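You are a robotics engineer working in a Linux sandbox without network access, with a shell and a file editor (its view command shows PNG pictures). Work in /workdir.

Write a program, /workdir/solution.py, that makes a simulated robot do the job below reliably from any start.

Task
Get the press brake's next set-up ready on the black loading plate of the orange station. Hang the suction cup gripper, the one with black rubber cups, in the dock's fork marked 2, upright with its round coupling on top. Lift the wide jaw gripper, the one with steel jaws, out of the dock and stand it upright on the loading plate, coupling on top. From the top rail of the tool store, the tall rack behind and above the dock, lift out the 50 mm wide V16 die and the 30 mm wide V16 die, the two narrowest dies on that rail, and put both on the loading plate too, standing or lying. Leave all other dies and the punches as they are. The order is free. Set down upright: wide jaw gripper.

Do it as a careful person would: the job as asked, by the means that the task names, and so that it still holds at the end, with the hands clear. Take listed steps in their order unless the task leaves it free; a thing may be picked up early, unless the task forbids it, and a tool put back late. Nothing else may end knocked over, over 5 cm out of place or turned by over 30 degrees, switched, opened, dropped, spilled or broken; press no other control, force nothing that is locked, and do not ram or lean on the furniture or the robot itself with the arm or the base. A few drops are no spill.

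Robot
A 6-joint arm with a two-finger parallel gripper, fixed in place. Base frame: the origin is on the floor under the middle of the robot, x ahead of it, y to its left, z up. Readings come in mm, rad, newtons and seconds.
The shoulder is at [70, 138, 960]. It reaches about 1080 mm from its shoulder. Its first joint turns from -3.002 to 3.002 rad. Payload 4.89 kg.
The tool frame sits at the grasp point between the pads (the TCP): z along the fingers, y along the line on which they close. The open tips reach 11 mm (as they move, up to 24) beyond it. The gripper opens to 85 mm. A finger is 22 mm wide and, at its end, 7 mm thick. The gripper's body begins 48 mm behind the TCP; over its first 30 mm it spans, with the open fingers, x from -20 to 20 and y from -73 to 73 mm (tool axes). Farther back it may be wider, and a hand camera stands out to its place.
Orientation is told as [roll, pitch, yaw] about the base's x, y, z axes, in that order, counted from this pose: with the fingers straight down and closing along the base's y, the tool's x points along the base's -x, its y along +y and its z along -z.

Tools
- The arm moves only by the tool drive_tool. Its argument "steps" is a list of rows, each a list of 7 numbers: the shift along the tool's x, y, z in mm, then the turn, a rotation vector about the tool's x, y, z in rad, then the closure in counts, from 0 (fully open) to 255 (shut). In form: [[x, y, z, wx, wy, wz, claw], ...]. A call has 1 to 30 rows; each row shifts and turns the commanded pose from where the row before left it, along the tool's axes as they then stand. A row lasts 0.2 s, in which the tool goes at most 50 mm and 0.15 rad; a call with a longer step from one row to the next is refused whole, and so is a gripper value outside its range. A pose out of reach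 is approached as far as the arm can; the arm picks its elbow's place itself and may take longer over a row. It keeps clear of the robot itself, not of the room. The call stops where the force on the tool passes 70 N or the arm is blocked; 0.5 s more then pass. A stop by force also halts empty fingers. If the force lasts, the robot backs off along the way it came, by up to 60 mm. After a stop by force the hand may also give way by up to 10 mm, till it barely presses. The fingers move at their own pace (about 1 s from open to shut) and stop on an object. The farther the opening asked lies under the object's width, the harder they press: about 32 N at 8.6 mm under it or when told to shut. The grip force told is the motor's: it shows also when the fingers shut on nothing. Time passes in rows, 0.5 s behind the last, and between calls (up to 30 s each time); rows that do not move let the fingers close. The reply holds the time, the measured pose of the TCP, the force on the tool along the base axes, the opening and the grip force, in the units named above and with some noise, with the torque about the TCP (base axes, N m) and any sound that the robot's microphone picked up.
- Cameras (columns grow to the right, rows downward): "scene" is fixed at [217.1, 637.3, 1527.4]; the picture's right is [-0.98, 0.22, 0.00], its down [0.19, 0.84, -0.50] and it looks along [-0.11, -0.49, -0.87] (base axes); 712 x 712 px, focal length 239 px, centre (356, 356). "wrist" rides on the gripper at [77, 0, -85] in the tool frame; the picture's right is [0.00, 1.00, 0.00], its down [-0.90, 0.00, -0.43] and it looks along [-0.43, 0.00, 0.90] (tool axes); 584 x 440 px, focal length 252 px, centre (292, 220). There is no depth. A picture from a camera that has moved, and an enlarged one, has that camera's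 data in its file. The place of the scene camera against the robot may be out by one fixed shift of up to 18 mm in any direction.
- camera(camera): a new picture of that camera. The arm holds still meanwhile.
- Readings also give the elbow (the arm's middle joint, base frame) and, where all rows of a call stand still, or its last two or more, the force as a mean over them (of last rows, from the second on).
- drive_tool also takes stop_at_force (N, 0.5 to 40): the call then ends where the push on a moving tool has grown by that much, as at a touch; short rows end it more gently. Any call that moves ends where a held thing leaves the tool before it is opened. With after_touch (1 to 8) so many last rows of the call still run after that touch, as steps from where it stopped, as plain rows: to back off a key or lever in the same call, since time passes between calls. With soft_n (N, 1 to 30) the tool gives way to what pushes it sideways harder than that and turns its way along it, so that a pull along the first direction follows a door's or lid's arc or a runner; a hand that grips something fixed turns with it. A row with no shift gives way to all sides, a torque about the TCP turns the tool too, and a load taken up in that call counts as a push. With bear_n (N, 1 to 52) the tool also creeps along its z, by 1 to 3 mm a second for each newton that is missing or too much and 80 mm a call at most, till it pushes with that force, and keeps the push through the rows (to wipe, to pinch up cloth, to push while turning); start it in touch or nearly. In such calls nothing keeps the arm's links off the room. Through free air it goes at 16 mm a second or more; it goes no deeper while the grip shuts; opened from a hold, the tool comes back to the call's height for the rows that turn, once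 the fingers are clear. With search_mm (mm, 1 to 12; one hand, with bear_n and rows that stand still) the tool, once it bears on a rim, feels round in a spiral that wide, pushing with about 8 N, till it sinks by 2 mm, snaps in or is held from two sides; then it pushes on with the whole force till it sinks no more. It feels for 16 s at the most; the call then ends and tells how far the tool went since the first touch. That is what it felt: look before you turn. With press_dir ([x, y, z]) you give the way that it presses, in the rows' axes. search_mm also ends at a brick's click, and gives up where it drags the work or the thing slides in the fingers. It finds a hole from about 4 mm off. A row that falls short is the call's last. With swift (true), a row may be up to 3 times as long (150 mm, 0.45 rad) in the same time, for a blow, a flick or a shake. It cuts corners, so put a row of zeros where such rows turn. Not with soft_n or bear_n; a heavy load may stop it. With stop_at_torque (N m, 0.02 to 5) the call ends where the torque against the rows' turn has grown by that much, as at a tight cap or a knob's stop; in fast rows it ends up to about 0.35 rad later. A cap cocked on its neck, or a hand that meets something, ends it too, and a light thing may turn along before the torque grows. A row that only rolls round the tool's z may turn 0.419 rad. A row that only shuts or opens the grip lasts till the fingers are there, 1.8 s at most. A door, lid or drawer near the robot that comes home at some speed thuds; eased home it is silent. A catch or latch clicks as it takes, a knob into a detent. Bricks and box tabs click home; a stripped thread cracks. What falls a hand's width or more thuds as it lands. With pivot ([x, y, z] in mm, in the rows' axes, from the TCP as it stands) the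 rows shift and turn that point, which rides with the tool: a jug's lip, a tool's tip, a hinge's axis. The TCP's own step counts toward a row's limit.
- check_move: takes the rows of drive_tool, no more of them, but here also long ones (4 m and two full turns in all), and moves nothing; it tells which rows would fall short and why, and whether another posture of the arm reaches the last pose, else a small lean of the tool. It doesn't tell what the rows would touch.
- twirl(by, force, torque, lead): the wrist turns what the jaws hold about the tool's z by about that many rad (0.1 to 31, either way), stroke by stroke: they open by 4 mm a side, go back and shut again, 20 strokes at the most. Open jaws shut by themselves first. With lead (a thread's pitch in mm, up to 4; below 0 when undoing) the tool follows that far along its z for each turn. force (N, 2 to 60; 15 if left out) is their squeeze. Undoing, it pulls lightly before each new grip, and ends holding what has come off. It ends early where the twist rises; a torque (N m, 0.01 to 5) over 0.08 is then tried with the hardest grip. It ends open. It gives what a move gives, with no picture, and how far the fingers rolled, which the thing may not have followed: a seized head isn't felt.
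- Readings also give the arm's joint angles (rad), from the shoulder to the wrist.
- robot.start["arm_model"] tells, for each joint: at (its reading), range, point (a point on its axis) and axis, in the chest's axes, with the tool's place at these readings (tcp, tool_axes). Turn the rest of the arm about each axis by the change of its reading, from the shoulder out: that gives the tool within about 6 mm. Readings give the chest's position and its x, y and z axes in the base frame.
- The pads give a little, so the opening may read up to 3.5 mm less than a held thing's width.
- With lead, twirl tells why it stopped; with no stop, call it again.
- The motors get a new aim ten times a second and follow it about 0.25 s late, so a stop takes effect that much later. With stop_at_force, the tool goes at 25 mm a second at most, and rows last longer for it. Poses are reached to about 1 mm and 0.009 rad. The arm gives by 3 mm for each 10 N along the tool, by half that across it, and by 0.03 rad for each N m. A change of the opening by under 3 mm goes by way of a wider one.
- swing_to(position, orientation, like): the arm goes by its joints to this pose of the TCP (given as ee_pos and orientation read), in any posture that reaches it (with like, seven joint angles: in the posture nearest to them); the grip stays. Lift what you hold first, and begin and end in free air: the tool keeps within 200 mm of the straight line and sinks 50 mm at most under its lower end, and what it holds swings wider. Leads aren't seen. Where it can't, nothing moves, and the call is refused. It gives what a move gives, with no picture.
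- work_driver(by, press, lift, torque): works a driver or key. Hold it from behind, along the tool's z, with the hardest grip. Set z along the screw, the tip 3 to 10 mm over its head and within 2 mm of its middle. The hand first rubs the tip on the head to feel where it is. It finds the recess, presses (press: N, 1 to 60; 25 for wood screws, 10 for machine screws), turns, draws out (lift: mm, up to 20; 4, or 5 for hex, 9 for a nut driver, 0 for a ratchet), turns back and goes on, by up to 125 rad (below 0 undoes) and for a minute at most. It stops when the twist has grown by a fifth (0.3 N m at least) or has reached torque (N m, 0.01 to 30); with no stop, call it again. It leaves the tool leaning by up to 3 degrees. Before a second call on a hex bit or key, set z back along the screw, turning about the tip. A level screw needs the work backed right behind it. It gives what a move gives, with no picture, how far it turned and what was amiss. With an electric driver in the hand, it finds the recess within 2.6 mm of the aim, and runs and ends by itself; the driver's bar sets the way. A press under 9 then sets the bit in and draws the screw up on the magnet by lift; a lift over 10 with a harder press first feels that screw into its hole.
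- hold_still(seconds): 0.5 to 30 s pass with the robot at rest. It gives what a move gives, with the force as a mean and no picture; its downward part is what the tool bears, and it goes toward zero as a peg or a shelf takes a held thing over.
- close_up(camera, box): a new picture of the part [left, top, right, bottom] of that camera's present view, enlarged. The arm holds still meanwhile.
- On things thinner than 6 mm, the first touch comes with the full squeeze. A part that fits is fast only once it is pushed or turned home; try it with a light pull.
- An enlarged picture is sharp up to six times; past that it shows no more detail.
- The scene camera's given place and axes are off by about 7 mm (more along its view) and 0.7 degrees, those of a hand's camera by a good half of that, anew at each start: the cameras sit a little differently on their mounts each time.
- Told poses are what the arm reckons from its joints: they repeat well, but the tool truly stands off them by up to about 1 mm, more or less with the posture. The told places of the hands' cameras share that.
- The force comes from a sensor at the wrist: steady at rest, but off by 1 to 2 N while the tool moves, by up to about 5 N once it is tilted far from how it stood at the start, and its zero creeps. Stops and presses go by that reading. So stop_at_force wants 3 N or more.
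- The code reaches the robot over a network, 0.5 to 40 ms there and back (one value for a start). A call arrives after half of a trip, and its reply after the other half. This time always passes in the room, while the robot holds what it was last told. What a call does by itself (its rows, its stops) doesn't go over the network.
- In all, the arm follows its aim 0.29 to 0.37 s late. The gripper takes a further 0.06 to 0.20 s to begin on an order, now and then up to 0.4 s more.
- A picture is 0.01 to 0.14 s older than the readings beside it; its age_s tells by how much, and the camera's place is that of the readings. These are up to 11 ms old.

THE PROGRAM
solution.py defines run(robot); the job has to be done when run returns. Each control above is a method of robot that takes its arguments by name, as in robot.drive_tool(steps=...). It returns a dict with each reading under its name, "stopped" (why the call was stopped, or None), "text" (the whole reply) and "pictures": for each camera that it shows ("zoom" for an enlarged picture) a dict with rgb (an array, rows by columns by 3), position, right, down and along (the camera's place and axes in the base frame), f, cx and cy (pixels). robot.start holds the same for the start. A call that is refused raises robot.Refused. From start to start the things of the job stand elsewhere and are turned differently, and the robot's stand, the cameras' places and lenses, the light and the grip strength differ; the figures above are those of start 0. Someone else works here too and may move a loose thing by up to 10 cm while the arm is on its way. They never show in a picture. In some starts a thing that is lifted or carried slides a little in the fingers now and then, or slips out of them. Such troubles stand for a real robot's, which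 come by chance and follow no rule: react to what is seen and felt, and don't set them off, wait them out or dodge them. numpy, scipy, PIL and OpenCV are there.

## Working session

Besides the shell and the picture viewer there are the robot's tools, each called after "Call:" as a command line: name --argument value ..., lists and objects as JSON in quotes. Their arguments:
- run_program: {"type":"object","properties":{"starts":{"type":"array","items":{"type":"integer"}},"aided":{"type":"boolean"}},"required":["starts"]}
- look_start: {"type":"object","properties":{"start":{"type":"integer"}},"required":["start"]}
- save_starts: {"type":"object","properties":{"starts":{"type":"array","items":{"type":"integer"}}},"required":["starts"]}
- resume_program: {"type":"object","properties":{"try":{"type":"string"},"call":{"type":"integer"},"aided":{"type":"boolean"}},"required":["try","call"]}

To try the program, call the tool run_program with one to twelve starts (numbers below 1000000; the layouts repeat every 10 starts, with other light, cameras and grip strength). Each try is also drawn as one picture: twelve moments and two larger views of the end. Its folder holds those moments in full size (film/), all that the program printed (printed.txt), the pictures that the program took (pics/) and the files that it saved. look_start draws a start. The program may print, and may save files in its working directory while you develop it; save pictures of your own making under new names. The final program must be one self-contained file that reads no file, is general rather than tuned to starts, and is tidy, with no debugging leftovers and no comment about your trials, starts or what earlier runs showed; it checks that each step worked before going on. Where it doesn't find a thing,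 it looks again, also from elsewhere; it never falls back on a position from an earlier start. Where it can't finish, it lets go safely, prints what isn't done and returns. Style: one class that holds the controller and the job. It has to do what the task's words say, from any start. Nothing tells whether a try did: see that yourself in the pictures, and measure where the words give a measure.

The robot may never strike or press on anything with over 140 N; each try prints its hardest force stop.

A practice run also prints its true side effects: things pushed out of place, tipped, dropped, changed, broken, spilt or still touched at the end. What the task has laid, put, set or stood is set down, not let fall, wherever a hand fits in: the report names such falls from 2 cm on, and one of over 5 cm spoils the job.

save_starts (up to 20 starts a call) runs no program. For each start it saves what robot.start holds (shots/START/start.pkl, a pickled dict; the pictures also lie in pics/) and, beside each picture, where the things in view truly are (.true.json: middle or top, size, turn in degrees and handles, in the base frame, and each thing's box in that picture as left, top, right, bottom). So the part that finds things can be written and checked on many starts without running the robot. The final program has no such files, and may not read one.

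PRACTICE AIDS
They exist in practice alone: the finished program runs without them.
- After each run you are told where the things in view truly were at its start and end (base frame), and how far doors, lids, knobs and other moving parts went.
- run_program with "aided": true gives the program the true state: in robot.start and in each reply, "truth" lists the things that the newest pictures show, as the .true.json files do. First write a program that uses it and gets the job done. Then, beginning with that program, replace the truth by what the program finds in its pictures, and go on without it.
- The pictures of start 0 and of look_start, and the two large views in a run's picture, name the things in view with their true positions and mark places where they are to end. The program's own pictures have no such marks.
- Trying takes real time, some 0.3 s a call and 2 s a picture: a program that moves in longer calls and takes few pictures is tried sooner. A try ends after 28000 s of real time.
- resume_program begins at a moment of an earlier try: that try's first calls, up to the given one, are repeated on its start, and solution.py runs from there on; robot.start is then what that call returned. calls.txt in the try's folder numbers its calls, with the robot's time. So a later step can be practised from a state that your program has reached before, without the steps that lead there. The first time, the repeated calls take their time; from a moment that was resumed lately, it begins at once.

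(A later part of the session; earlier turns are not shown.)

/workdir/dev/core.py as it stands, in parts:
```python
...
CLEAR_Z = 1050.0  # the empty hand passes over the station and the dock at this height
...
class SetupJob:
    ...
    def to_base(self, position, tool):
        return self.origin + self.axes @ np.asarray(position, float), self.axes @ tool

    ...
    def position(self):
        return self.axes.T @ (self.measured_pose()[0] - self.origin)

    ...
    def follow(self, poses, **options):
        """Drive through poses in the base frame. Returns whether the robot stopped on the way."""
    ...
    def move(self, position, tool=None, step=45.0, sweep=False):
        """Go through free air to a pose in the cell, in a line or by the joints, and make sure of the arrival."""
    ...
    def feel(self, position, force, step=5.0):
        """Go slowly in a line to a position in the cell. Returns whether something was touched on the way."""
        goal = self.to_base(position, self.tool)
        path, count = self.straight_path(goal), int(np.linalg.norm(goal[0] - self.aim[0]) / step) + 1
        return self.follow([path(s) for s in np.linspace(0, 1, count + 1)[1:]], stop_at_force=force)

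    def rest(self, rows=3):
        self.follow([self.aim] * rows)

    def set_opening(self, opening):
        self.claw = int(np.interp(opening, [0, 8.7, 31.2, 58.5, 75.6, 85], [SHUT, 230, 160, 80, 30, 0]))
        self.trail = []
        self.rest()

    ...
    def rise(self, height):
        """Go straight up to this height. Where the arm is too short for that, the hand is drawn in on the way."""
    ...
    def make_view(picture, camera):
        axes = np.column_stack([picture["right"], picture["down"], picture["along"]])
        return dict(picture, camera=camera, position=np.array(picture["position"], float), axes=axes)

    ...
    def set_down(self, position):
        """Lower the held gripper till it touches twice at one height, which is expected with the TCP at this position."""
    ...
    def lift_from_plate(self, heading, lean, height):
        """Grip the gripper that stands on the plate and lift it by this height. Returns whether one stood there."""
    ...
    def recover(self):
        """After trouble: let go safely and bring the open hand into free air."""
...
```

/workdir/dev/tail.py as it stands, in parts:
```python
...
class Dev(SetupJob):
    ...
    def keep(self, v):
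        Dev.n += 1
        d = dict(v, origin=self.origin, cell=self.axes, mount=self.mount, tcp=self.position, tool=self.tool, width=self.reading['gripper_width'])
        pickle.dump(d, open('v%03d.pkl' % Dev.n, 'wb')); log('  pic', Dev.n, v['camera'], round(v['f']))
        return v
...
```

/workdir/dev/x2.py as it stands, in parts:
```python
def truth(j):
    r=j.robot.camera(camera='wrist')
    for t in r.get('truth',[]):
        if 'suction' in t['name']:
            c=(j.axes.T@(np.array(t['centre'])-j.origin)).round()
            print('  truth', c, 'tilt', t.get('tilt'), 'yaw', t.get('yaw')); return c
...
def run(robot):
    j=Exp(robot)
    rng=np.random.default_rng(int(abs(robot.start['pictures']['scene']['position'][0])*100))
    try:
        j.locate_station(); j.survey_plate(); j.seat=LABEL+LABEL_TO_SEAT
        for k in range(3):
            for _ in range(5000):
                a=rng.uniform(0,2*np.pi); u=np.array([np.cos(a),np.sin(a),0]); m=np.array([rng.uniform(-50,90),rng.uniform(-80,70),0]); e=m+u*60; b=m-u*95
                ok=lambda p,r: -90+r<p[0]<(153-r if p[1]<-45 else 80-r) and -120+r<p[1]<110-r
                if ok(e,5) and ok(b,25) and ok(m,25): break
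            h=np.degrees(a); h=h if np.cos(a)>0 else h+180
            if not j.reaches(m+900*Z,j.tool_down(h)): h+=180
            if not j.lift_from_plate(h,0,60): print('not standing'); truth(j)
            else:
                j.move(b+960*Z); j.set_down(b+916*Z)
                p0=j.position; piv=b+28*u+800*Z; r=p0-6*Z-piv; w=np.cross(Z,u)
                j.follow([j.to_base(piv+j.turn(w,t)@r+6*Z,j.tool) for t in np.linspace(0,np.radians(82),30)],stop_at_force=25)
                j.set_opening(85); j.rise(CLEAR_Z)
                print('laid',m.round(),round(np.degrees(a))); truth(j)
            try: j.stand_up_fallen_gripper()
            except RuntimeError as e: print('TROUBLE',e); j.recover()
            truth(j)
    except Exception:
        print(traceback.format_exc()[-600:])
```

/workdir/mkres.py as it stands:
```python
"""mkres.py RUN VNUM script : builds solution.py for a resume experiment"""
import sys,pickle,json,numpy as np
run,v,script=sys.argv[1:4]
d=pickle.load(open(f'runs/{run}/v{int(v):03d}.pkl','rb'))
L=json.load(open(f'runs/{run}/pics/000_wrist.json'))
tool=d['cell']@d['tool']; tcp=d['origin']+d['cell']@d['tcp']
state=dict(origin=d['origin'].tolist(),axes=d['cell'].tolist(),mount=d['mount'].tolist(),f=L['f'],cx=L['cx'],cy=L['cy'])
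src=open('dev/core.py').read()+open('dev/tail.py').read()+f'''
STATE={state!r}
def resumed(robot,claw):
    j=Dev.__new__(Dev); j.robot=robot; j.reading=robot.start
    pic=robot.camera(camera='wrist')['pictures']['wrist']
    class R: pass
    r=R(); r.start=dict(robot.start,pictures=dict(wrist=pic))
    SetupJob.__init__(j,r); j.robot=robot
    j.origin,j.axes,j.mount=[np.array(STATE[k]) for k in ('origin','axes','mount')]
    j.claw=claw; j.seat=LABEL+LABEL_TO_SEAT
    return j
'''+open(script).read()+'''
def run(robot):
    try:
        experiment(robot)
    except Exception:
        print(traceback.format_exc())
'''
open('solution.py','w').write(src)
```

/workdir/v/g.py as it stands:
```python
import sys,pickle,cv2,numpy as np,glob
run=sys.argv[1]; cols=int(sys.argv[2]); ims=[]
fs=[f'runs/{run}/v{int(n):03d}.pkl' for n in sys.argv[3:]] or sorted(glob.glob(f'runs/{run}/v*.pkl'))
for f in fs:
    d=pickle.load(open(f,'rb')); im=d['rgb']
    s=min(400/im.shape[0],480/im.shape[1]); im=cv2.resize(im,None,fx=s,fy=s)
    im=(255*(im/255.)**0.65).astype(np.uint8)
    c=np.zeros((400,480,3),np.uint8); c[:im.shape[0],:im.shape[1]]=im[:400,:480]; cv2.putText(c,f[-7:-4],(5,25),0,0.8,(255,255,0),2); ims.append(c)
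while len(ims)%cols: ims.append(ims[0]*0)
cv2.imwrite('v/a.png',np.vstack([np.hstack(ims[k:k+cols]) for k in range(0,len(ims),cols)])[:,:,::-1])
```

Call:
run_program --starts '[4,5,6,7,11]' --aided true

```text
start 4: the program ran to its end; ended at 237 s after 148 calls; force stops 0; side effects: none; picture: runs/051_start4/film.png
truly, at the start (base frame, mm): suction cup gripper middle [186.0, 746.0, 867.0], turned -139.0 degrees; second gripper fork top [549.0, 9.0, 668.0], turned -135.0 degrees; wide jaw gripper middle [655.0, 115.0, 735.0], turned -135.0 degrees; black loading plate top [276.0, 714.0, 800.0], turned -135.0 degrees; thickness feeler arm middle [266.0, 854.0, 808.0], turned to -0.0 degrees (shut 0.0, open 40.0)
truly, at the end (base frame, mm): suction cup gripper middle [305.0, 713.0, 867.0], turned -136.0 degrees; second gripper fork top [549.0, 9.0, 668.0], turned -135.0 degrees; wide jaw gripper middle [655.0, 115.0, 735.0], turned -135.0 degrees; black loading plate top [276.0, 714.0, 800.0], turned -135.0 degrees; thickness feeler arm middle [266.0, 854.0, 808.0], turned to -0.0 degrees (shut 0.0, open 40.0)
truly, parts that move: thickness feeler arm turns from 0 (shut) to 40 (open) degrees: -0 at the start, -0 to -0 on the way, -0 at the end
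   set down [ 0.35 -0.52  0.86]
laid [-33.   1.   0.] 104
  truth [-22. -35. 868.] tilt 0 yaw -134.0
   fallen 0.5 (array([-61.29,   6.5 , 834.  ]), 140)
   fallen 0.54 (array([-111.47,  -34.21,  834.  ]), 182)
   fallen 0.51 (array([ 11.02, -23.07, 834.  ]), 352)
TROUBLE the suction cup gripper was not found
  truth [-22. -35. 868.] tilt 0 yaw -134.0
   set down [ 0.49 -0.39  0.56]
laid [ 29. -55.   0.] 277
  truth [ 26. -22. 868.] tilt 0 yaw -134.0
   fallen 0.53 (array([ -0.04,  24.  , 834.  ]), 140)
   fallen 0.49 (array([ 86.5 ,  -8.75, 834.  ]), 0)
   fallen 0.53 (array([-31.47,  -5.79, 834.  ]), 178)
TROUBLE the suction cup gripper was not found
  truth [ 26. -22. 868.] tilt 0 yaw -134.0
   set down [-0.66  0.21  1.06]
laid [35.  5.  0.] 63
  truth [ 21. -23. 868.] tilt 0 yaw -136.0
   fallen 0.52 (array([ -6.41,  22.79, 834.  ]), 138)
   fallen 0.51 (array([ 79.  ,  -8.75, 834.  ]), 0)
   fallen 0.58 (array([ 94.,  10., 834.]), 0)
TROUBLE the fallen gripper could not be gripped
  truth [ 21. -23. 868.] tilt 0 yaw -136.0

start 5: the program ran to its end; ended at 39 s after 28 calls; force stops 0; side effects: none; picture: runs/051_start5/film.png
truly, at the start (base frame, mm): suction cup gripper middle [766.0, -258.0, 867.0], turned 123.0 degrees; second gripper fork top [8.0, -549.0, 668.0], turned 135.0 degrees; wide jaw gripper middle [115.0, -655.0, 735.0], turned 135.0 degrees; black loading plate top [714.0, -276.0, 800.0], turned 135.0 degrees
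truly, at the end (base frame, mm): suction cup gripper middle [728.0, -236.0, 867.0], turned 110.0 degrees; second gripper fork top [8.0, -549.0, 668.0], turned 135.0 degrees; wide jaw gripper middle [115.0, -655.0, 735.0], turned 135.0 degrees; black loading plate top [714.0, -276.0, 800.0], turned 135.0 degrees; thickness feeler arm middle [854.0, -266.0, 808.0], turned to -0.0 degrees (shut 0.0, open 40.0); degreaser pad middle [1037.0, 37.0, 776.0], turned 135.0 degrees
truly, parts that move: thickness feeler arm turns from 0 (shut) to 40 (open) degrees: -0 at the start, -0 to -0 on the way, -0 at the end
slip at [ 25.  50. 977.]
35)
    ~~~~~~~~~^^^^^^^^^^^^^^^^^^^^^^^^^^^^^^^^^^^^^^^^^^^^^^^^^^^^^^^^^
  File "solution.py", line 218, in feel
    return self.follow([path(s) for s in np.linspace(0, 1, count + 1)[1:]], stop_at_force=force)
           ~~~~~~~~~~~^^^^^^^^^^^^^^^^^^^^^^^^^^^^^^^^^^^^^^^^^^^^^^^^^^^^^^^^^^^^^^^^^^^^^^^^^^
  File "solution.py", line 1052, in follow
    try: st = super().follow(poses, **o)
              ~~~~~~~~~~~~~~^^^^^^^^^^^^
  File "solution.py", line 159, in follow
    raise RuntimeError("the held thing slipped out of the fingers")
RuntimeError: the held thing slipped out of the fingers

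start 6: the program ran to its end; ended at 154 s after 93 calls; force stops 0; side effects: gripper is still touched; picture: runs/051_start6/film.png
truly, at the start (base frame, mm): suction cup gripper middle [303.0, 754.0, 867.0], turned -20.0 degrees; second gripper fork top [584.0, -27.0, 668.0], turned -135.0 degrees; wide jaw gripper middle [691.0, 80.0, 735.0], turned -135.0 degrees; black loading plate top [311.0, 679.0, 800.0], turned -135.0 degrees; vee-sixteen die middle [795.0, -308.0, 1415.0], turned -135.0 degrees; vee-sixteen die middle [753.0, -351.0, 1415.0], turned -135.0 degrees
truly, at the end (base frame, mm): suction cup gripper middle [310.0, 642.0, 891.0], turned -22.0 degrees; second gripper fork top [584.0, -27.0, 668.0], turned -135.0 degrees; wide jaw gripper middle [691.0, 80.0, 735.0], turned -135.0 degrees; black loading plate top [311.0, 679.0, 800.0], turned -135.0 degrees; vee-sixteen die middle [795.0, -308.0, 1415.0], turned -135.0 degrees; vee-sixteen die middle [753.0, -351.0, 1415.0], turned -135.0 degrees; thickness feeler arm middle [301.0, 819.0, 808.0], turned to -0.0 degrees (shut 0.0, open 40.0)
truly, parts that move: thickness feeler arm turns from 0 (shut) to 40 (open) degrees: -0 at the start, -0 to -0 on the way, -0 at the end
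   set down [-0.39 -0.48  0.22]
laid [ 31. -57.   0.] 329
  truth [  4. -41. 867.] tilt 0 yaw -20.0
   fallen 0.45 (array([ 32.1 , -13.99, 834.  ]), 16)
   fallen 0.47 (array([ 15.65, -77.54, 834.  ]), 256)
   fallen 0.5 (array([-53.39, -50.05, 834.  ]), 216)
TROUBLE the suction cup gripper was not found
  truth [  4. -41. 867.] tilt 0 yaw -20.0
   set down [-0.53  1.18  0.42]
laid [-28.   4.   0.] 90
  truth [-30. -34. 867.] tilt 0 yaw -21.0
   fallen 0.51 (array([-65.29,  10.25, 834.  ]), 134)
   fallen 0.49 (array([ 14.18, -49.61, 834.  ]), 338)
   fallen 0.51 (array([-94.37, -42.4 , 834.  ]), 214)
TROUBLE the suction cup gripper was not found
  truth [-30. -34. 867.] tilt 0 yaw -21.0
Traceback (most recent call last):
  File "solution.py", line 1095, in run
    if not j.lift_from_plate(h,0,60): print('not standing'); truth(j)
           ~~~~~~~~~~~~~~~~~^^^^^^^^
  File "solution.py", line 661, in lift_from_plate
    raise RuntimeError("the gripper slid in the fingers")
RuntimeError: the gripper slid in the fingers

start 7: the program ran to its end; ended at 217 s after 134 calls; force stops 0; side effects: none; picture: runs/051_start7/film.png
truly, at the start (base frame, mm): suction cup gripper middle [244.0, 552.0, 867.0], turned 95.0 degrees; second gripper fork top [513.0, -98.0, 668.0], turned -135.0 degrees; wide jaw gripper middle [620.0, 9.0, 735.0], turned -135.0 degrees; vee-sixteen die middle [725.0, -379.0, 1415.0], turned -135.0 degrees; vee-sixteen die middle [682.0, -421.0, 1415.0], turned -135.0 degrees
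truly, at the end (base frame, mm): suction cup gripper middle [242.0, 635.0, 867.0], turned 82.0 degrees; second gripper fork top [513.0, -98.0, 668.0], turned -135.0 degrees; wide jaw gripper middle [620.0, 9.0, 735.0], turned -135.0 degrees; black loading plate top [240.0, 608.0, 800.0], turned -135.0 degrees; vee-sixteen die middle [725.0, -379.0, 1415.0], turned -135.0 degrees; vee-sixteen die middle [682.0, -421.0, 1415.0], turned -135.0 degrees; thickness feeler arm middle [230.0, 748.0, 808.0], turned to -0.0 degrees (shut 0.0, open 40.0)
truly, parts that move: thickness feeler arm turns from 0 (shut) to 40 (open) degrees: -0 at the start, -0 to -0 on the way, -0 at the end
   set down [-0.31  0.91  1.64]
laid [-10. -16.   0.] 244
  truth [  7.  21. 867.] tilt 0 yaw 95.0
   fallen 0.52 (array([ 26.03,  40.79, 834.  ]), 182)
   fallen 0.51 (array([ 46.3 ,  68.39, 834.  ]), 54)
   fallen 0.52 (array([-42.75,  71.29, 834.  ]), 130)
TROUBLE the suction cup gripper was not found
  truth [  7.  21. 867.] tilt 0 yaw 95.0
   set down [-0.89  0.6   0.94]
laid [ 25. -16.   0.] 299
  truth [ 11.  17. 867.] tilt 0 yaw 87.0
   fallen 0.55 (array([ -7.22,  81.55, 834.  ]), 122)
   fallen 0.51 (array([ 71.47,  31.71, 834.  ]), 2)
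   fallen 0.52 (array([-33.25,  69.94, 834.  ]), 120)
TROUBLE the suction cup gripper was not found
  truth [ 11.  17. 867.] tilt 0 yaw 87.0
   set down [1.39 0.1  0.34]
laid [ 11. -20.   0.] 262
  truth [ 21.  17. 867.] tilt 0 yaw 82.0
   fallen 0.56 (array([  7.27,  82.79, 834.  ]), 116)
TROUBLE the fallen gripper could not be gripped
  truth [ 21.  17. 867.] tilt 0 yaw 82.0

start 11: the program ran to its end; ended at 254 s after 143 calls; force stops 0; side effects: none; picture: runs/051_start11/film.png
truly, at the start (base frame, mm): suction cup gripper middle [621.0, 264.0, 867.0], turned 177.0 degrees; second gripper fork top [244.0, -382.0, 668.0], turned 180.0 degrees; wide jaw gripper middle [395.0, -382.0, 735.0], turned -180.0 degrees; black loading plate top [550.0, 310.0, 800.0], turned 180.0 degrees; vee-sixteen die middle [195.0, -730.0, 1415.0], turned 180.0 degrees; vee-sixteen die middle [134.0, -730.0, 1415.0], turned 180.0 degrees; thickness feeler arm middle [642.0, 416.0, 808.0], turned to -0.0 degrees (shut 0.0, open 40.0)
truly, at the end (base frame, mm): suction cup gripper middle [527.0, 315.0, 867.0], turned 179.0 degrees; second gripper fork top [244.0, -382.0, 668.0], turned 180.0 degrees; wide jaw gripper middle [395.0, -382.0, 735.0], turned -180.0 degrees; black loading plate top [550.0, 310.0, 800.0], turned 180.0 degrees; vee-sixteen die middle [195.0, -730.0, 1415.0], turned 180.0 degrees; thickness feeler arm middle [642.0, 416.0, 808.0], turned to -0.0 degrees (shut 0.0, open 40.0)
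truly, parts that move: thickness feeler arm turns from 0 (shut) to 40 (open) degrees: -0 at the start, -0 to -0 on the way, -0 at the end
   set down [ 0.86 -0.19  0.12]
laid [15. 60.  0.] 47
  truth [-13.  32. 867.] tilt 0 yaw 166.0
   fallen 0.55 (array([-22.04, 101.47, 834.  ]), 88)
TROUBLE the fallen gripper could not be gripped
  truth [-13.  32. 867.] tilt 0 yaw 166.0
   set down [0.95 0.51 1.42]
laid [ 40. -23.   0.] 303
  truth [ 20.  10. 867.] tilt 0 yaw 173.0
   fallen 0.56 (array([ -1.5 ,  68.79, 834.  ]), 130)
TROUBLE the fallen gripper could not be gripped
  truth [ 20.  10. 867.] tilt 0 yaw 173.0
   set down [-0.36  1.01 -0.18]
laid [-15. -29.   0.] 283
  truth [-24.   6. 867.] tilt 0 yaw 179.0
   fallen 0.54 (array([-60.04,  60.25, 834.  ]), 140)
   fallen 0.51 (array([-10.57,  51.02, 834.  ]), 98)
   fallen 0.5 (array([-83.79,  47.75, 834.  ]), 140)
TROUBLE the suction cup gripper was not found
  truth [-24.   6. 867.] tilt 0 yaw 179.0
```

```bash
cd /workdir; python - <<'E'
s=open('dev/x2.py').read()
i=s.index("            h=np.degrees(a)"); k=s.index("            try: j.stand_up")
s=s[:i]+'''            lifted=False
            for _ in range(3):
                try: lifted=j.lift_from_plate(240,0,55); break
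                except RuntimeError as e: print('TROUBLE',e); j.recover()
            if not lifted: print('not standing'); truth(j)
            else:
                j.move(b+965*Z); j.set_down(b+916*Z); j.set_opening(85); j.rise(1020); j.set_opening(0)
                j.move(b-45*u+1000*Z)
                j.feel(b-45*u+949*Z,6)
                j.feel(b+30*u+949*Z,25,step=3)
                j.rise(CLEAR_Z); j.set_opening(85)
                print('pushed',b.round(),round(np.degrees(a))); c=truth(j)
                if c is None or c[2]<700: return
                if c[2]>860: continue
'''+s[k:]
s=s.replace("if ok(e,5) and ok(b,25) and ok(m,25): break","if ok(e,15) and ok(b,32) and ok(m,45): break").replace("for _ in range(5000)","for _ in range(50000)")
open('dev/x2.py','w').write(s)
E
cat dev/core.py dev/tail.py dev/x2.py > solution.py
```

```text
(no output)
```

Call:
run_program --starts '[4,5,6,7,11]' --aided true

```text
start 4: the program ran to its end; ended at 217 s after 124 calls; force stops 0; side effects: none; picture: runs/052_start4/film.png
truly, at the start (base frame, mm): suction cup gripper middle [186.0, 746.0, 867.0], turned -139.0 degrees; second gripper fork top [549.0, 9.0, 668.0], turned -135.0 degrees; wide jaw gripper middle [655.0, 115.0, 735.0], turned -135.0 degrees; black loading plate top [276.0, 714.0, 800.0], turned -135.0 degrees; thickness feeler arm middle [266.0, 854.0, 808.0], turned to -0.0 degrees (shut 0.0, open 40.0)
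truly, at the end (base frame, mm): suction cup gripper middle [205.0, 746.0, 867.0], turned -165.0 degrees; second gripper fork top [549.0, 9.0, 668.0], turned -135.0 degrees; wide jaw gripper middle [655.0, 115.0, 735.0], turned -135.0 degrees; black loading plate top [276.0, 714.0, 800.0], turned -135.0 degrees; thickness feeler arm middle [266.0, 854.0, 808.0], turned to -0.0 degrees (shut 0.0, open 40.0)
truly, parts that move: thickness feeler arm turns from 0 (shut) to 40 (open) degrees: -0 at the start, -0 to -0 on the way, -0 at the end
   set down [ 0.5  -0.17  0.78]
pushed [ 60. -87.   0.] 149
  truth [ 60. -87. 868.] tilt 0 yaw -141.0
   set down [ 1.13 -0.25  0.68]
pushed [29. 63.  0.] 258
  truth [ 22. -27. 832.] tilt 86 yaw -141.0
   fallen 0.82 (array([ 14.08, -72.63, 834.  ]), 266)
   set down [ 0.82 -0.36  3.39]
  truth [ 38.  20. 868.] tilt 0 yaw -165.0
   set down [ 1.15 -0.22  1.18]
pushed [-29.  71.   0.] 308
  truth [-27.  71. 868.] tilt 0 yaw -165.0

start 5: the program ran to its end; ended at 203 s after 114 calls; force stops 0; side effects: none; picture: runs/052_start5/film.png
truly, at the start (base frame, mm): suction cup gripper middle [766.0, -258.0, 867.0], turned 123.0 degrees; second gripper fork top [8.0, -549.0, 668.0], turned 135.0 degrees; wide jaw gripper middle [115.0, -655.0, 735.0], turned 135.0 degrees; black loading plate top [714.0, -276.0, 800.0], turned 135.0 degrees
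truly, at the end (base frame, mm): suction cup gripper middle [712.0, -353.0, 867.0], turned 130.0 degrees; second gripper fork top [8.0, -549.0, 668.0], turned 135.0 degrees; wide jaw gripper middle [115.0, -655.0, 735.0], turned 135.0 degrees; black loading plate top [714.0, -276.0, 800.0], turned 135.0 degrees; thickness feeler arm middle [854.0, -266.0, 808.0], turned to -0.0 degrees (shut 0.0, open 40.0)
truly, parts that move: thickness feeler arm turns from 0 (shut) to 40 (open) degrees: -0 at the start, -0 to -0 on the way, -0 at the end
   set down [-0.4  -0.32  0.81]
pushed [ 53. -64.   0.] 114
  truth [ 55. -63. 868.] tilt 0 yaw 125.0
   set down [0.65 0.58 1.31]
pushed [24. 41.  0.] 231
  truth [ -6. -50. 832.] tilt 86 yaw 118.0
   fallen 0.8 (array([-21.01, -95.85, 834.  ]), 254)
   set down [0.43 1.27 4.72]
  truth [ 13. -34. 868.] tilt 0 yaw 129.0
   set down [-0.04 -0.22  1.31]
pushed [ 53. -58.   0.] 129
  truth [ 53. -57. 868.] tilt 0 yaw 130.0

start 6: the program ran to its end; ended at 226 s after 137 calls; force stops 0; side effects: none; picture: runs/052_start6/film.png
truly, at the start (base frame, mm): suction cup gripper middle [303.0, 754.0, 867.0], turned -20.0 degrees; second gripper fork top [584.0, -27.0, 668.0], turned -135.0 degrees; wide jaw gripper middle [691.0, 80.0, 735.0], turned -135.0 degrees; black loading plate top [311.0, 679.0, 800.0], turned -135.0 degrees; vee-sixteen die middle [795.0, -308.0, 1415.0], turned -135.0 degrees; vee-sixteen die middle [753.0, -351.0, 1415.0], turned -135.0 degrees
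truly, at the end (base frame, mm): suction cup gripper middle [332.0, 595.0, 867.0], turned -35.0 degrees; second gripper fork top [584.0, -27.0, 668.0], turned -135.0 degrees; wide jaw gripper middle [691.0, 80.0, 735.0], turned -135.0 degrees; black loading plate top [311.0, 679.0, 800.0], turned -135.0 degrees; vee-sixteen die middle [795.0, -308.0, 1415.0], turned -135.0 degrees; vee-sixteen die middle [753.0, -351.0, 1415.0], turned -135.0 degrees; thickness feeler arm middle [301.0, 819.0, 808.0], turned to -0.0 degrees (shut 0.0, open 40.0)
truly, parts that move: thickness feeler arm turns from 0 (shut) to 40 (open) degrees: -0 at the start, -0 to -0 on the way, -0 at the end
slip at [ -8.  54. 972.]
TROUBLE the held thing slipped out of the fingers
slip at [ -8.  54. 967.]
TROUBLE the held thing slipped out of the fingers
   set down [ 0.41 -0.34  0.51]
pushed [-50.  -8.   0.] 329
  truth [-50.  -8. 867.] tilt 0 yaw -34.0
   set down [ 2.13  0.28 -0.09]
pushed [29. 71.  0.] 253
  truth [ 31.  71. 867.] tilt 0 yaw -38.0
   set down [-1.1  -0.45  0.71]
pushed [-43. -74.   0.] 48
  truth [-44. -75. 867.] tilt 0 yaw -35.0

start 7: the program ran to its end; ended at 158 s after 97 calls; force stops 0; side effects: none; picture: runs/052_start7/film.png
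truly, at the start (base frame, mm): suction cup gripper middle [244.0, 552.0, 867.0], turned 95.0 degrees; second gripper fork top [513.0, -98.0, 668.0], turned -135.0 degrees; wide jaw gripper middle [620.0, 9.0, 735.0], turned -135.0 degrees; vee-sixteen die middle [725.0, -379.0, 1415.0], turned -135.0 degrees; vee-sixteen die middle [682.0, -421.0, 1415.0], turned -135.0 degrees
truly, at the end (base frame, mm): suction cup gripper middle [204.0, 680.0, 867.0], turned 97.0 degrees; second gripper fork top [513.0, -98.0, 668.0], turned -135.0 degrees; wide jaw gripper middle [620.0, 9.0, 735.0], turned -135.0 degrees; black loading plate top [240.0, 608.0, 800.0], turned -135.0 degrees; vee-sixteen die middle [725.0, -379.0, 1415.0], turned -135.0 degrees; vee-sixteen die middle [682.0, -421.0, 1415.0], turned -135.0 degrees; thickness feeler arm middle [230.0, 748.0, 808.0], turned to -0.0 degrees (shut 0.0, open 40.0)
truly, parts that move: thickness feeler arm turns from 0 (shut) to 40 (open) degrees: -0 at the start, -0 to -0 on the way, -0 at the end
   set down [-0.28 -0.06  1.23]
pushed [32. 70.  0.] 244
  truth [ 32.  70. 867.] tilt 0 yaw 96.0
   set down [-0.08 -0.07  0.73]
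pushed [-21.  67.   0.] 299
  truth [-19.  69. 867.] tilt 0 yaw 95.0
   set down [1.13 0.68 1.43]
pushed [25. 74.  0.] 262
  truth [ 26.  76. 867.] tilt 0 yaw 97.0

start 11: the program ran to its end; ended at 195 s after 118 calls; force stops 0; side effects: none; picture: runs/052_start11/film.png
truly, at the start (base frame, mm): suction cup gripper middle [621.0, 264.0, 867.0], turned 177.0 degrees; second gripper fork top [244.0, -382.0, 668.0], turned 180.0 degrees; wide jaw gripper middle [395.0, -382.0, 735.0], turned -180.0 degrees; black loading plate top [550.0, 310.0, 800.0], turned 180.0 degrees; vee-sixteen die middle [195.0, -730.0, 1415.0], turned 180.0 degrees; vee-sixteen die middle [134.0, -730.0, 1415.0], turned 180.0 degrees; thickness feeler arm middle [642.0, 416.0, 808.0], turned to -0.0 degrees (shut 0.0, open 40.0)
truly, at the end (base frame, mm): suction cup gripper middle [597.0, 302.0, 867.0], turned 8.0 degrees; second gripper fork top [244.0, -382.0, 668.0], turned 180.0 degrees; wide jaw gripper middle [395.0, -382.0, 735.0], turned -180.0 degrees; black loading plate top [550.0, 310.0, 800.0], turned 180.0 degrees; vee-sixteen die middle [195.0, -730.0, 1415.0], turned 180.0 degrees; vee-sixteen die middle [134.0, -730.0, 1415.0], turned 180.0 degrees; thickness feeler arm middle [642.0, 416.0, 808.0], turned to -0.0 degrees (shut 0.0, open 40.0)
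truly, parts that move: thickness feeler arm turns from 0 (shut) to 40 (open) degrees: -0 at the start, -0 to -0 on the way, -0 at the end
   set down [-0.38  0.45  0.86]
pushed [-37.  64.   0.] 283
  truth [-38.  64. 868.] tilt 0 yaw 178.0
not standing
  truth [-33. -62. 837.] tilt 92 yaw -179.0
   fallen 0.7 (array([-22.5 , -14.75, 834.  ]), 90)
   set down [-0.19 -0.14  2.76]
  truth [  3.   6. 835.] tilt 90 yaw 68.0
not standing
  truth [  3.   6. 835.] tilt 90 yaw 68.0
   fallen 0.76 (array([-44.,   0., 834.]), 180)
   set down [0.96 2.26 5.86]
  truth [ 46.  -8. 868.] tilt 0 yaw 8.0
```

```bash
cd /workdir; grep -n -A12 "fallen 0.7 " runs/052_start11/log.txt | cut -c1-200; grep -n -A10 "fallen 0.76" runs/052_start11/log.txt | cut -c1-200;  grep -n -A10 "fallen 0.82" runs/052_start4/log.txt | cut -c1-200; grep -n -B6 -A3 SLIP runs/052_start6/log.txt | cut -c1-200
```

```text
62:    fallen 0.7 (array([-22.5 , -14.75, 834.  ]), 90)
63-  97.0 rest/set_opening/stand_up_fallen_gripper   [  25.1  -36.3 1049.4] e [-0.1  0.4 -1.4] F [-0.4  0.5  0. ] T [-0.07 -0.07  0.02] w 84.8 0.1  
64- 103.2 move/stand_up_fallen_gripper               [-22.1 -13.7 962.7] e [ 0.4  1.1 -1.3] F [ 0.6  0.5 -0.4] T [-0.06  0.07  0.01] w 84.8 0.1  
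65- 106.9 feel/stand_up_fallen_gripper/run           [-21.7 -12.6 890.9] e [ 0.8  2.2 -0.4] F [0.6 0.1 0.5] T [-0.01  0.07  0.02] w 84.8 0.0  
66- 109.5 feel/stand_up_fallen_gripper/run           [-21.2 -11.8 853.5] e [0. 0. 0.] F [ 0.   0.1 -0.5] T [-0.01  0.   -0.01] w 84.8 0.4 stopped in row 11: the force on the tool changed by as much as
67- 110.8 rest/set_opening/stand_up_fallen_gripper   [-21.2 -11.7 853.9] e [0.  0.1 0.4] F [ 0.   0.2 -0.3] T [-0.02 -0.01  0.01] w 84.8 0.0  
68- 112.5 move/rise                                  [-21.4 -12.7 891.9] e [-0.2 -1.   0.6] F [ 0.3  0.3 -0.7] T [-0.05  0.03 -0.01] w 84.8 0.1  
69- 113.5 feel/stand_up_fallen_gripper/run           [-12.7 -15.7 891.9] e [-0.2 -1.   0.6] F [-0.3  0.1 -0.6] T [-0.03 -0.06 -0.01] w 84.8 0.1  
70- 115.5 feel/stand_up_fallen_gripper/run           [-12.5 -14.8 868.3] e [0. 0. 0.] F [ 0.4 -0.1  1.5] T [0.03 0.17 0.02] w 85.2 0.8 stopped in row 7: the force on the tool changed by as much as was
71- 116.8 rest/set_opening/stand_up_fallen_gripper   [-12.6 -14.8 868.4] e [-0.1  0.   0.1] F [0.2 0.1 0.6] T [-0.02  0.14  0.01] w 85.2 0.4  
72- 118.5 move/rise                                  [-12.5 -15.1 891.5] e [ 0.1 -0.3  0.2] F [ 1.2 -0.  -0.7] T [ 0.01  0.17 -0.01] w 84.8 0.2  
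73- 120.0 feel/stand_up_fallen_gripper/run           [-32.6 -15.2 891.3] e [-0.1 -0.5 -0. ] F [ 1.4  0.6 -0.1] T [-0.07  0.19  0.01] w 84.8 0.0  
74- 123.0 feel/stand_up_fallen_gripper/run           [-32.3 -15.1 836.7] e [ 0.2 -0.4  0.4] F [0.3 0.5 0.9] T [-0.06  0.04  0.02] w 84.8 0.0  
100:    fallen 0.76 (array([-44.,   0., 834.]), 180)
101- 167.8 rest/set_opening/stand_up_fallen_gripper   [  24.9  -35.6 1050.7] e [-0.3  1.1 -0.1] F [-0.5  0.7  0. ] T [-0.09 -0.07  0.01] w 85.2 0.0  
102- 171.6 move/stand_up_fallen_gripper               [-43.5   1.9 963.8] e [ 0.5  1.9 -0.2] F [0.6 0.1 0.2] T [0.01 0.07 0.01] w 85.2 0.0  
103- 175.3 feel/stand_up_fallen_gripper/run           [-43.    2.7 892.2] e [1.  2.7 0.9] F [0.4 0.1 0.9] T [-0.01  0.04  0.02] w 85.2 0.0  
104- 178.4 feel/stand_up_fallen_gripper/run           [-43.    3.7 836.8] e [1.  3.7 0.5] F [0.5 0.1 0.2] T [0.   0.06 0.01] w 85.2 0.0  
105- 180.1 rest/set_opening/grip                      [-43.2   3.8 837.5] e [0.8 3.8 1.2] F [-2.6  2.4  3.5] T [-0.18 -0.12  0.08] w 67.6 38.7  
106- 186.8 stand_up_fallen_gripper/run/<module>       [ 26.6   2.8 936.8] e [0.6 2.8 0.5] F [ 0.3 -0.2 -8.2] T [0.08 0.1  0.01] w 67.6 37.2  
107- 188.1 feel/set_down/stand_up_fallen_gripper      [ 27.1   3.2 926.2] e [1.1 3.2 1.9] F [ 1.5  0.5 -6.3] T [-0.01  0.15  0.01] w 67.6 37.0  
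108- 189.5 feel/set_down/stand_up_fallen_gripper      [ 27.2   3.1 926.2] e [0. 0. 0.] F [ 1.   0.8 -8.5] T [-0.05  0.16  0.01] w 67.6 36.6 stopped in row 4: the force on the tool changed by as much a
109- 190.8 feel/set_down/stand_up_fallen_gripper      [ 27.    2.3 926.2] e [0. 0. 0.] F [ 1.   1.1 -8.7] T [-0.09  0.17  0.02] w 67.6 37.0 stopped in row 4: the force on the tool changed by as much a
110-    set down [0.96 2.26 5.86]
71:    fallen 0.82 (array([ 14.08, -72.63, 834.  ]), 266)
72- 128.1 rest/set_opening/stand_up_fallen_gripper   [  24.2  -36.2 1051.2] e [-0.1 -0.   0. ] F [-0.9  0.6  0.3] T [-0.08 -0.13 -0.01] w 85.1 0.0  
73- 134.3 move/stand_up_fallen_gripper               [ 14.3 -73.2 964.3] e [ 0.2 -0.5  0.3] F [0.1 0.8 0.4] T [-0.11  0.01  0.  ] w 85.1 0.1  
74- 137.9 feel/stand_up_fallen_gripper/run           [ 15.6 -73.8 892. ] e [ 1.5 -1.2  0.7] F [-0.1 -0.1  0.5] T [ 0.01 -0.02  0.  ] w 85.1 0.2  
75- 141.0 feel/stand_up_fallen_gripper/run           [ 16.5 -74.2 836.6] e [ 2.4 -1.6  0.3] F [-0.4  0.6  0.3] T [-0.08 -0.04  0.  ] w 85.1 0.0  
76- 142.8 rest/set_opening/grip                      [ 16.5 -74.3 837. ] e [ 2.5 -1.7  0.7] F [-0.6  0.1  1.7] T [-0.17 -0.01 -0.02] w 68.0 43.4  
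77- 149.6 stand_up_fallen_gripper/run/<module>       [ 19.6  -3.4 935.8] e [ 0.7 -0.6 -0.5] F [-0.4  0.7 -7.9] T [-0.22 -0.04 -0.01] w 68.0 43.4  
78- 150.8 feel/set_down/stand_up_fallen_gripper      [ 20.6  -3.7 924.7] e [ 1.6 -0.9  0.4] F [-0.6  0.7 -8.5] T [-0.24 -0.06 -0.02] w 68.0 43.5  
79- 152.4 feel/set_down/stand_up_fallen_gripper      [ 20.8  -3.7 923.6] e [0. 0. 0.] F [-0.1  1.3 -7.7] T [-0.3   0.01 -0.02] w 68.0 43.5 stopped in row 5: the force on the tool changed by as much as
80- 153.8 feel/set_down/stand_up_fallen_gripper      [ 19.8  -3.2 923.7] e [0. 0. 0.] F [ 0.1  1.1 -6.9] T [-0.24 -0.   -0.01] w 68.0 43.0 stopped in row 5: the force on the tool changed by as much as
81-    set down [ 0.82 -0.36  3.39]
26-  39.0 move/grip_coupling                         [ -8.6  54.6 981.7] e [ 0.  -0.6 -0.3] F [0.6 0.2 0.4] T [-0.03  0.1   0.  ] w 85.0 0.1  
27-  pic 9 wrist 559
28-    coupling 0.85 [ -8.1  55.2 922. ]
29-  40.6 move/grip_coupling                         [ -8.   54.8 956.8] e [ 0.1 -0.4 -0.2] F [ 0.8 -0.3  0.6] T [0.03 0.13 0.  ] w 85.0 0.1  
30-  43.1 feel/grip_coupling/lift_from_plate         [ -7.8  54.5 916.3] e [ 0.3 -0.7  0. ] F [ 0.5 -0.6  0.6] T [0.09 0.07 0.  ] w 85.0 0.0  
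31-  44.9 rest/set_opening/grip                      [ -8.7  55.2 917. ] e [-0.6  0.   0.7] F [-2.5  1.8  2.9] T [-0.01  0.06  0.  ] w 66.3 43.4  
32:SLIP 48.8 [ -8.  54. 972.] stopped in row 12: the held thing left the tool; the commanded pose is now the measured one
33-  50.0 rest/recover/run                           [ -8.   54.3 971.7] e [0. 0. 0.] F [ 0.6 -0.4 -0.2] T [ 0.06  0.08 -0.01] w 0.0 33.0  
34-  53.8 feel/recover/run                           [  -8.4   54.3 1051.8] e [-0.4  0.   0.1] F [ 0.3 -0.1 -0.5] T [0.03 0.04 0.  ] w 0.0 33.0  
35-  56.3 rest/set_opening/recover                   [  -8.4   54.3 1051.7] e [-0.4  0.   0. ] F [ 0.3 -0.3 -0.8] T [0.03 0.03 0.  ] w 84.6 0.0  
--
41-  63.5 move/grip_coupling                         [ -7.   55.2 982. ] e [-0. -0.  0.] F [0.  0.1 0.3] T [-0.03  0.01  0.01] w 84.6 0.0  
42-  pic 11 wrist 562
43-    coupling 0.85 [ -7.   54.7 922. ]
44-  65.2 move/grip_coupling                         [ -7.5  55.  957.3] e [-0.5  0.3  0.3] F [ 0.2  0.1 -0.1] T [-0.02  0.02  0.01] w 84.6 0.1  
45-  67.6 feel/grip_coupling/lift_from_plate         [ -7.   54.9 916.6] e [0.  0.2 0.3] F [-0.3 -0.4 -0.4] T [ 0.05 -0.04  0.01] w 84.6 0.0  
46-  69.5 rest/set_opening/grip                      [ -7.   55.  916.9] e [-0.   0.3  0.6] F [-0.1 -0.1 -0.2] T [0.05 0.02 0.02] w 65.9 43.9  
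47:SLIP 72.5 [ -8.  54. 967.] stopped in row 12: the held thing left the tool; the commanded pose is now the measured one
48-  73.7 rest/recover/run                           [ -7.6  54.3 967.1] e [0.1 0.1 0. ] F [ 0.2 -0.4 -0.3] T [0.04 0.04 0.01] w 0.0 34.8  
49-  77.8 feel/recover/run                           [  -7.8   54.1 1047.1] e [-0.2 -0.2  0. ] F [ 0.6 -0.1 -0.5] T [ 0.    0.07 -0.01] w 0.0 34.6  
50-  79.4 move/rise                                  [  -8.    54.3 1049.6] e [-0.2  0.2 -0.4] F [-0.4  0.5 -0.1] T [-0.09 -0.07  0.02] w 0.0 34.7  
```

```bash
cd /workdir; sed -n 74,88p runs/052_start11/log.txt | cut -c1-200; cat runs/052_start11/calls.txt | awk '$2>122 && $2<145'
```

```text
 123.0 feel/stand_up_fallen_gripper/run           [-32.3 -15.1 836.7] e [ 0.2 -0.4  0.4] F [0.3 0.5 0.9] T [-0.06  0.04  0.02] w 84.8 0.0  
 124.9 rest/set_opening/grip                      [-32.1 -15.  837. ] e [ 0.4 -0.3  0.7] F [0.3 0.4 2.9] T [-0.12  0.02  0.03] w 67.2 38.1  
 131.7 stand_up_fallen_gripper/run/<module>       [-32.7 -61.1 935.6] e [-0.2 -1.1 -0.7] F [ 0.7  1.4 -7.8] T [-0.02  0.04  0.02] w 66.8 35.7  
 132.9 feel/set_down/stand_up_fallen_gripper      [-32.4 -60.6 923.5] e [ 0.1 -0.6 -0.8] F [ 0.5  0.2 -7.1] T [ 0.14 -0.    0.02] w 66.8 35.8  
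 134.5 feel/set_down/stand_up_fallen_gripper      [-32.3 -60.2 923. ] e [0. 0. 0.] F [ 0.4  0.5 -8.2] T [ 0.11 -0.03  0.01] w 66.8 35.9 stopped in row 5: the force on the tool changed by as much as wa
 135.8 feel/set_down/stand_up_fallen_gripper      [-32.7 -60.1 923.1] e [0. 0. 0.] F [ 0.9  0.7 -7.6] T [0.07 0.06 0.01] w 66.8 36.0 stopped in row 4: the force on the tool changed by as much as was a
    set down [-0.19 -0.14  2.76]
 137.5 rest/set_opening/stand_up_fallen_gripper   [-32.4 -61.1 923.2] e [ 0.3 -1.   0.1] F [ 0.4 -0.2  0.3] T [0.04 0.05 0.  ] w 85.2 0.0  
 139.9 move/stand_up_fallen_gripper               [-33.3 -63.  992.8] e [-0.9 -1.9 -0.4] F [ 1.  -0.1 -0.5] T [ 0.02  0.13 -0.01] w 85.2 0.1  
 141.2 rest/move/stand_up_fallen_gripper          [-33.3 -63.  992.8] e [-0.9 -1.9 -0.4] F [ 0.8  0.2 -0.7] T [-0.01  0.11  0.  ] w 85.2 0.0  
 142.9 move/stand_up_fallen_gripper               [-32.2 -60.6 993.8] e [0.2 0.5 0.6] F [0.3 0.3 0. ] T [-0.03  0.03  0.  ] w 85.2 0.2  
 144.8 move/rise                                  [ -32.5  -61.  1050. ] e [-0.3 -0.4 -0. ] F [0.6 0.6 0.1] T [-0.08  0.09 -0.01] w 85.2 0.0  
 150.3 move/view_from                             [  14.3  -18.8 1116.4] e [-0.9 -1.4  1.1] F [-0.5  0.4 -0.7] T [-0.05 -0.09  0.01] w 85.2 0.0  
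 151.5 rest/move/view_from                        [  14.4  -18.8 1116.4] e [-0.8 -1.4  1.1] F [-0.5  0.4 -0.6] T [-0.05 -0.08  0.03] w 85.2 0.1  
  pic 14 wrist 311
78 123.0 s drive_tool
79 124.9 s drive_tool
80 131.7 s drive_tool
81 132.9 s drive_tool
82 134.5 s drive_tool
83 135.8 s drive_tool
84 137.5 s drive_tool
85 139.9 s drive_tool
86 141.2 s drive_tool
87 142.9 s drive_tool
88 142.9 s camera
89 144.8 s drive_tool
90 144.8 s check_move
```

```bash
cd /workdir; cat > dev/x1.py <<'E'
def show(j,w=''):
    r=j.robot.camera(camera='wrist'); j.keep(j.make_view(r['pictures']['wrist'],'wrist'))
    for t in r.get('truth',[]):
        if 'suction' in t['name']:
            c=(j.axes.T@(np.array(t['centre'])-j.origin)).round()
            print(w,j.reading['clock'], j.position.round(), c, t.get('tilt'), t.get('yaw'), (j.axes.T@j.reading['contact_force']).round(1),(j.axes.T@j.reading['wrist_torque']).round(2),j.reading['gripper_width'])
def experiment(robot):
    j=resumed(robot,255); show(j)
    grasp=j.position; tool=j.tool; shift=np.array([0,-45,0]); lift=100
    arc = [grasp + shift * (1 - np.cos(angle)) + lift * np.sin(angle) * Z for angle in np.linspace(0, np.pi / 2, 30)]
    for k in range(0,30,10):
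        j.follow([j.to_base(position, tool) for position in arc[k:k+10]], stop_at_force=25); show(j,'arc')
    j.set_down(arc[-1]-16*Z); show(j,'down')
    j.set_opening(85); show(j,'open'); j.rest(); show(j)
    j.move(j.position+70*Z,step=15); show(j)
E
python mkres.py 052_start11 13 dev/x1.py
```

```text
(no output)
```

Call:
resume_program --try "052_start11" --call 79 --aided true

```text
start 11: the program ran to its end; ended at 143 s after 18 calls; force stops 0; side effects: gripper tipped; picture: runs/053_start11/film.png
truly, at the start (base frame, mm): suction cup gripper middle [621.0, 264.0, 867.0], turned 177.0 degrees; second gripper fork top [244.0, -382.0, 668.0], turned 180.0 degrees; wide jaw gripper middle [395.0, -382.0, 735.0], turned -180.0 degrees; black loading plate top [550.0, 310.0, 800.0], turned 180.0 degrees; vee-sixteen die middle [195.0, -730.0, 1415.0], turned 180.0 degrees; vee-sixteen die middle [134.0, -730.0, 1415.0], turned 180.0 degrees; thickness feeler arm middle [642.0, 416.0, 808.0], turned to -0.0 degrees (shut 0.0, open 40.0)
truly, at the end (base frame, mm): suction cup gripper middle [509.0, 280.0, 836.0], turned -177.0 degrees; second gripper fork top [244.0, -382.0, 668.0], turned 180.0 degrees; wide jaw gripper middle [395.0, -382.0, 735.0], turned -180.0 degrees; black loading plate top [550.0, 310.0, 800.0], turned 180.0 degrees; vee-sixteen die middle [195.0, -730.0, 1415.0], turned 180.0 degrees; vee-sixteen die middle [134.0, -730.0, 1415.0], turned 180.0 degrees; thickness feeler arm middle [642.0, 416.0, 808.0], turned to -0.0 degrees (shut 0.0, open 40.0)
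truly, parts that move: thickness feeler arm turns from 0 (shut) to 40 (open) degrees: -0 at the start, -0 to -0 on the way, -0 at the end
 124.9 [-32. -15. 837.] [-33. -63. 837.] 92 -180.0 [0.3 0.4 2.9] [-0.12  0.02  0.03] 67.2
arc 127.7 [-32. -20. 883.] [-36. -63. 860.] 66 -179.0 [ 0.3 -0.7 -7. ] [ 0.08  0.02 -0.02] 67.2
arc 130.4 [-33. -37. 921.] [-40. -62. 877.] 34 -174.0 [ 0.2  0.6 -7.2] [ 0.09 -0.03 -0.01] 66.8
arc 133.1 [-33. -59. 936.] [-40. -84. 891.] 32 -173.0 [ 0.4  1.  -8.1] [ 0.03 -0.    0.01] 66.8
down 137.4 [-33. -59. 923.] [-40. -84. 878.] 32 -173.0 [ 0.3  0.4 -8.4] [ 0.13 -0.01  0.01] 66.8
open 139.1 [-33. -59. 923.] [-43. -29. 837.] 92 -177.0 [0.2 0.6 0.9] [-0.08  0.03  0.01] 85.2
 140.4 [-33. -59. 923.] [-43. -29. 837.] 92 -177.0 [0.3 0.7 0.8] [-0.08  0.04  0.  ] 85.2
 142.9 [-32. -59. 993.] [-43. -29. 837.] 92 -177.0 [0.5 0.4 0. ] [-0.05  0.06 -0.01] 85.2
```

```bash
cd /workdir; python v/g.py 053_start11 4
```

```text
(no output)
```

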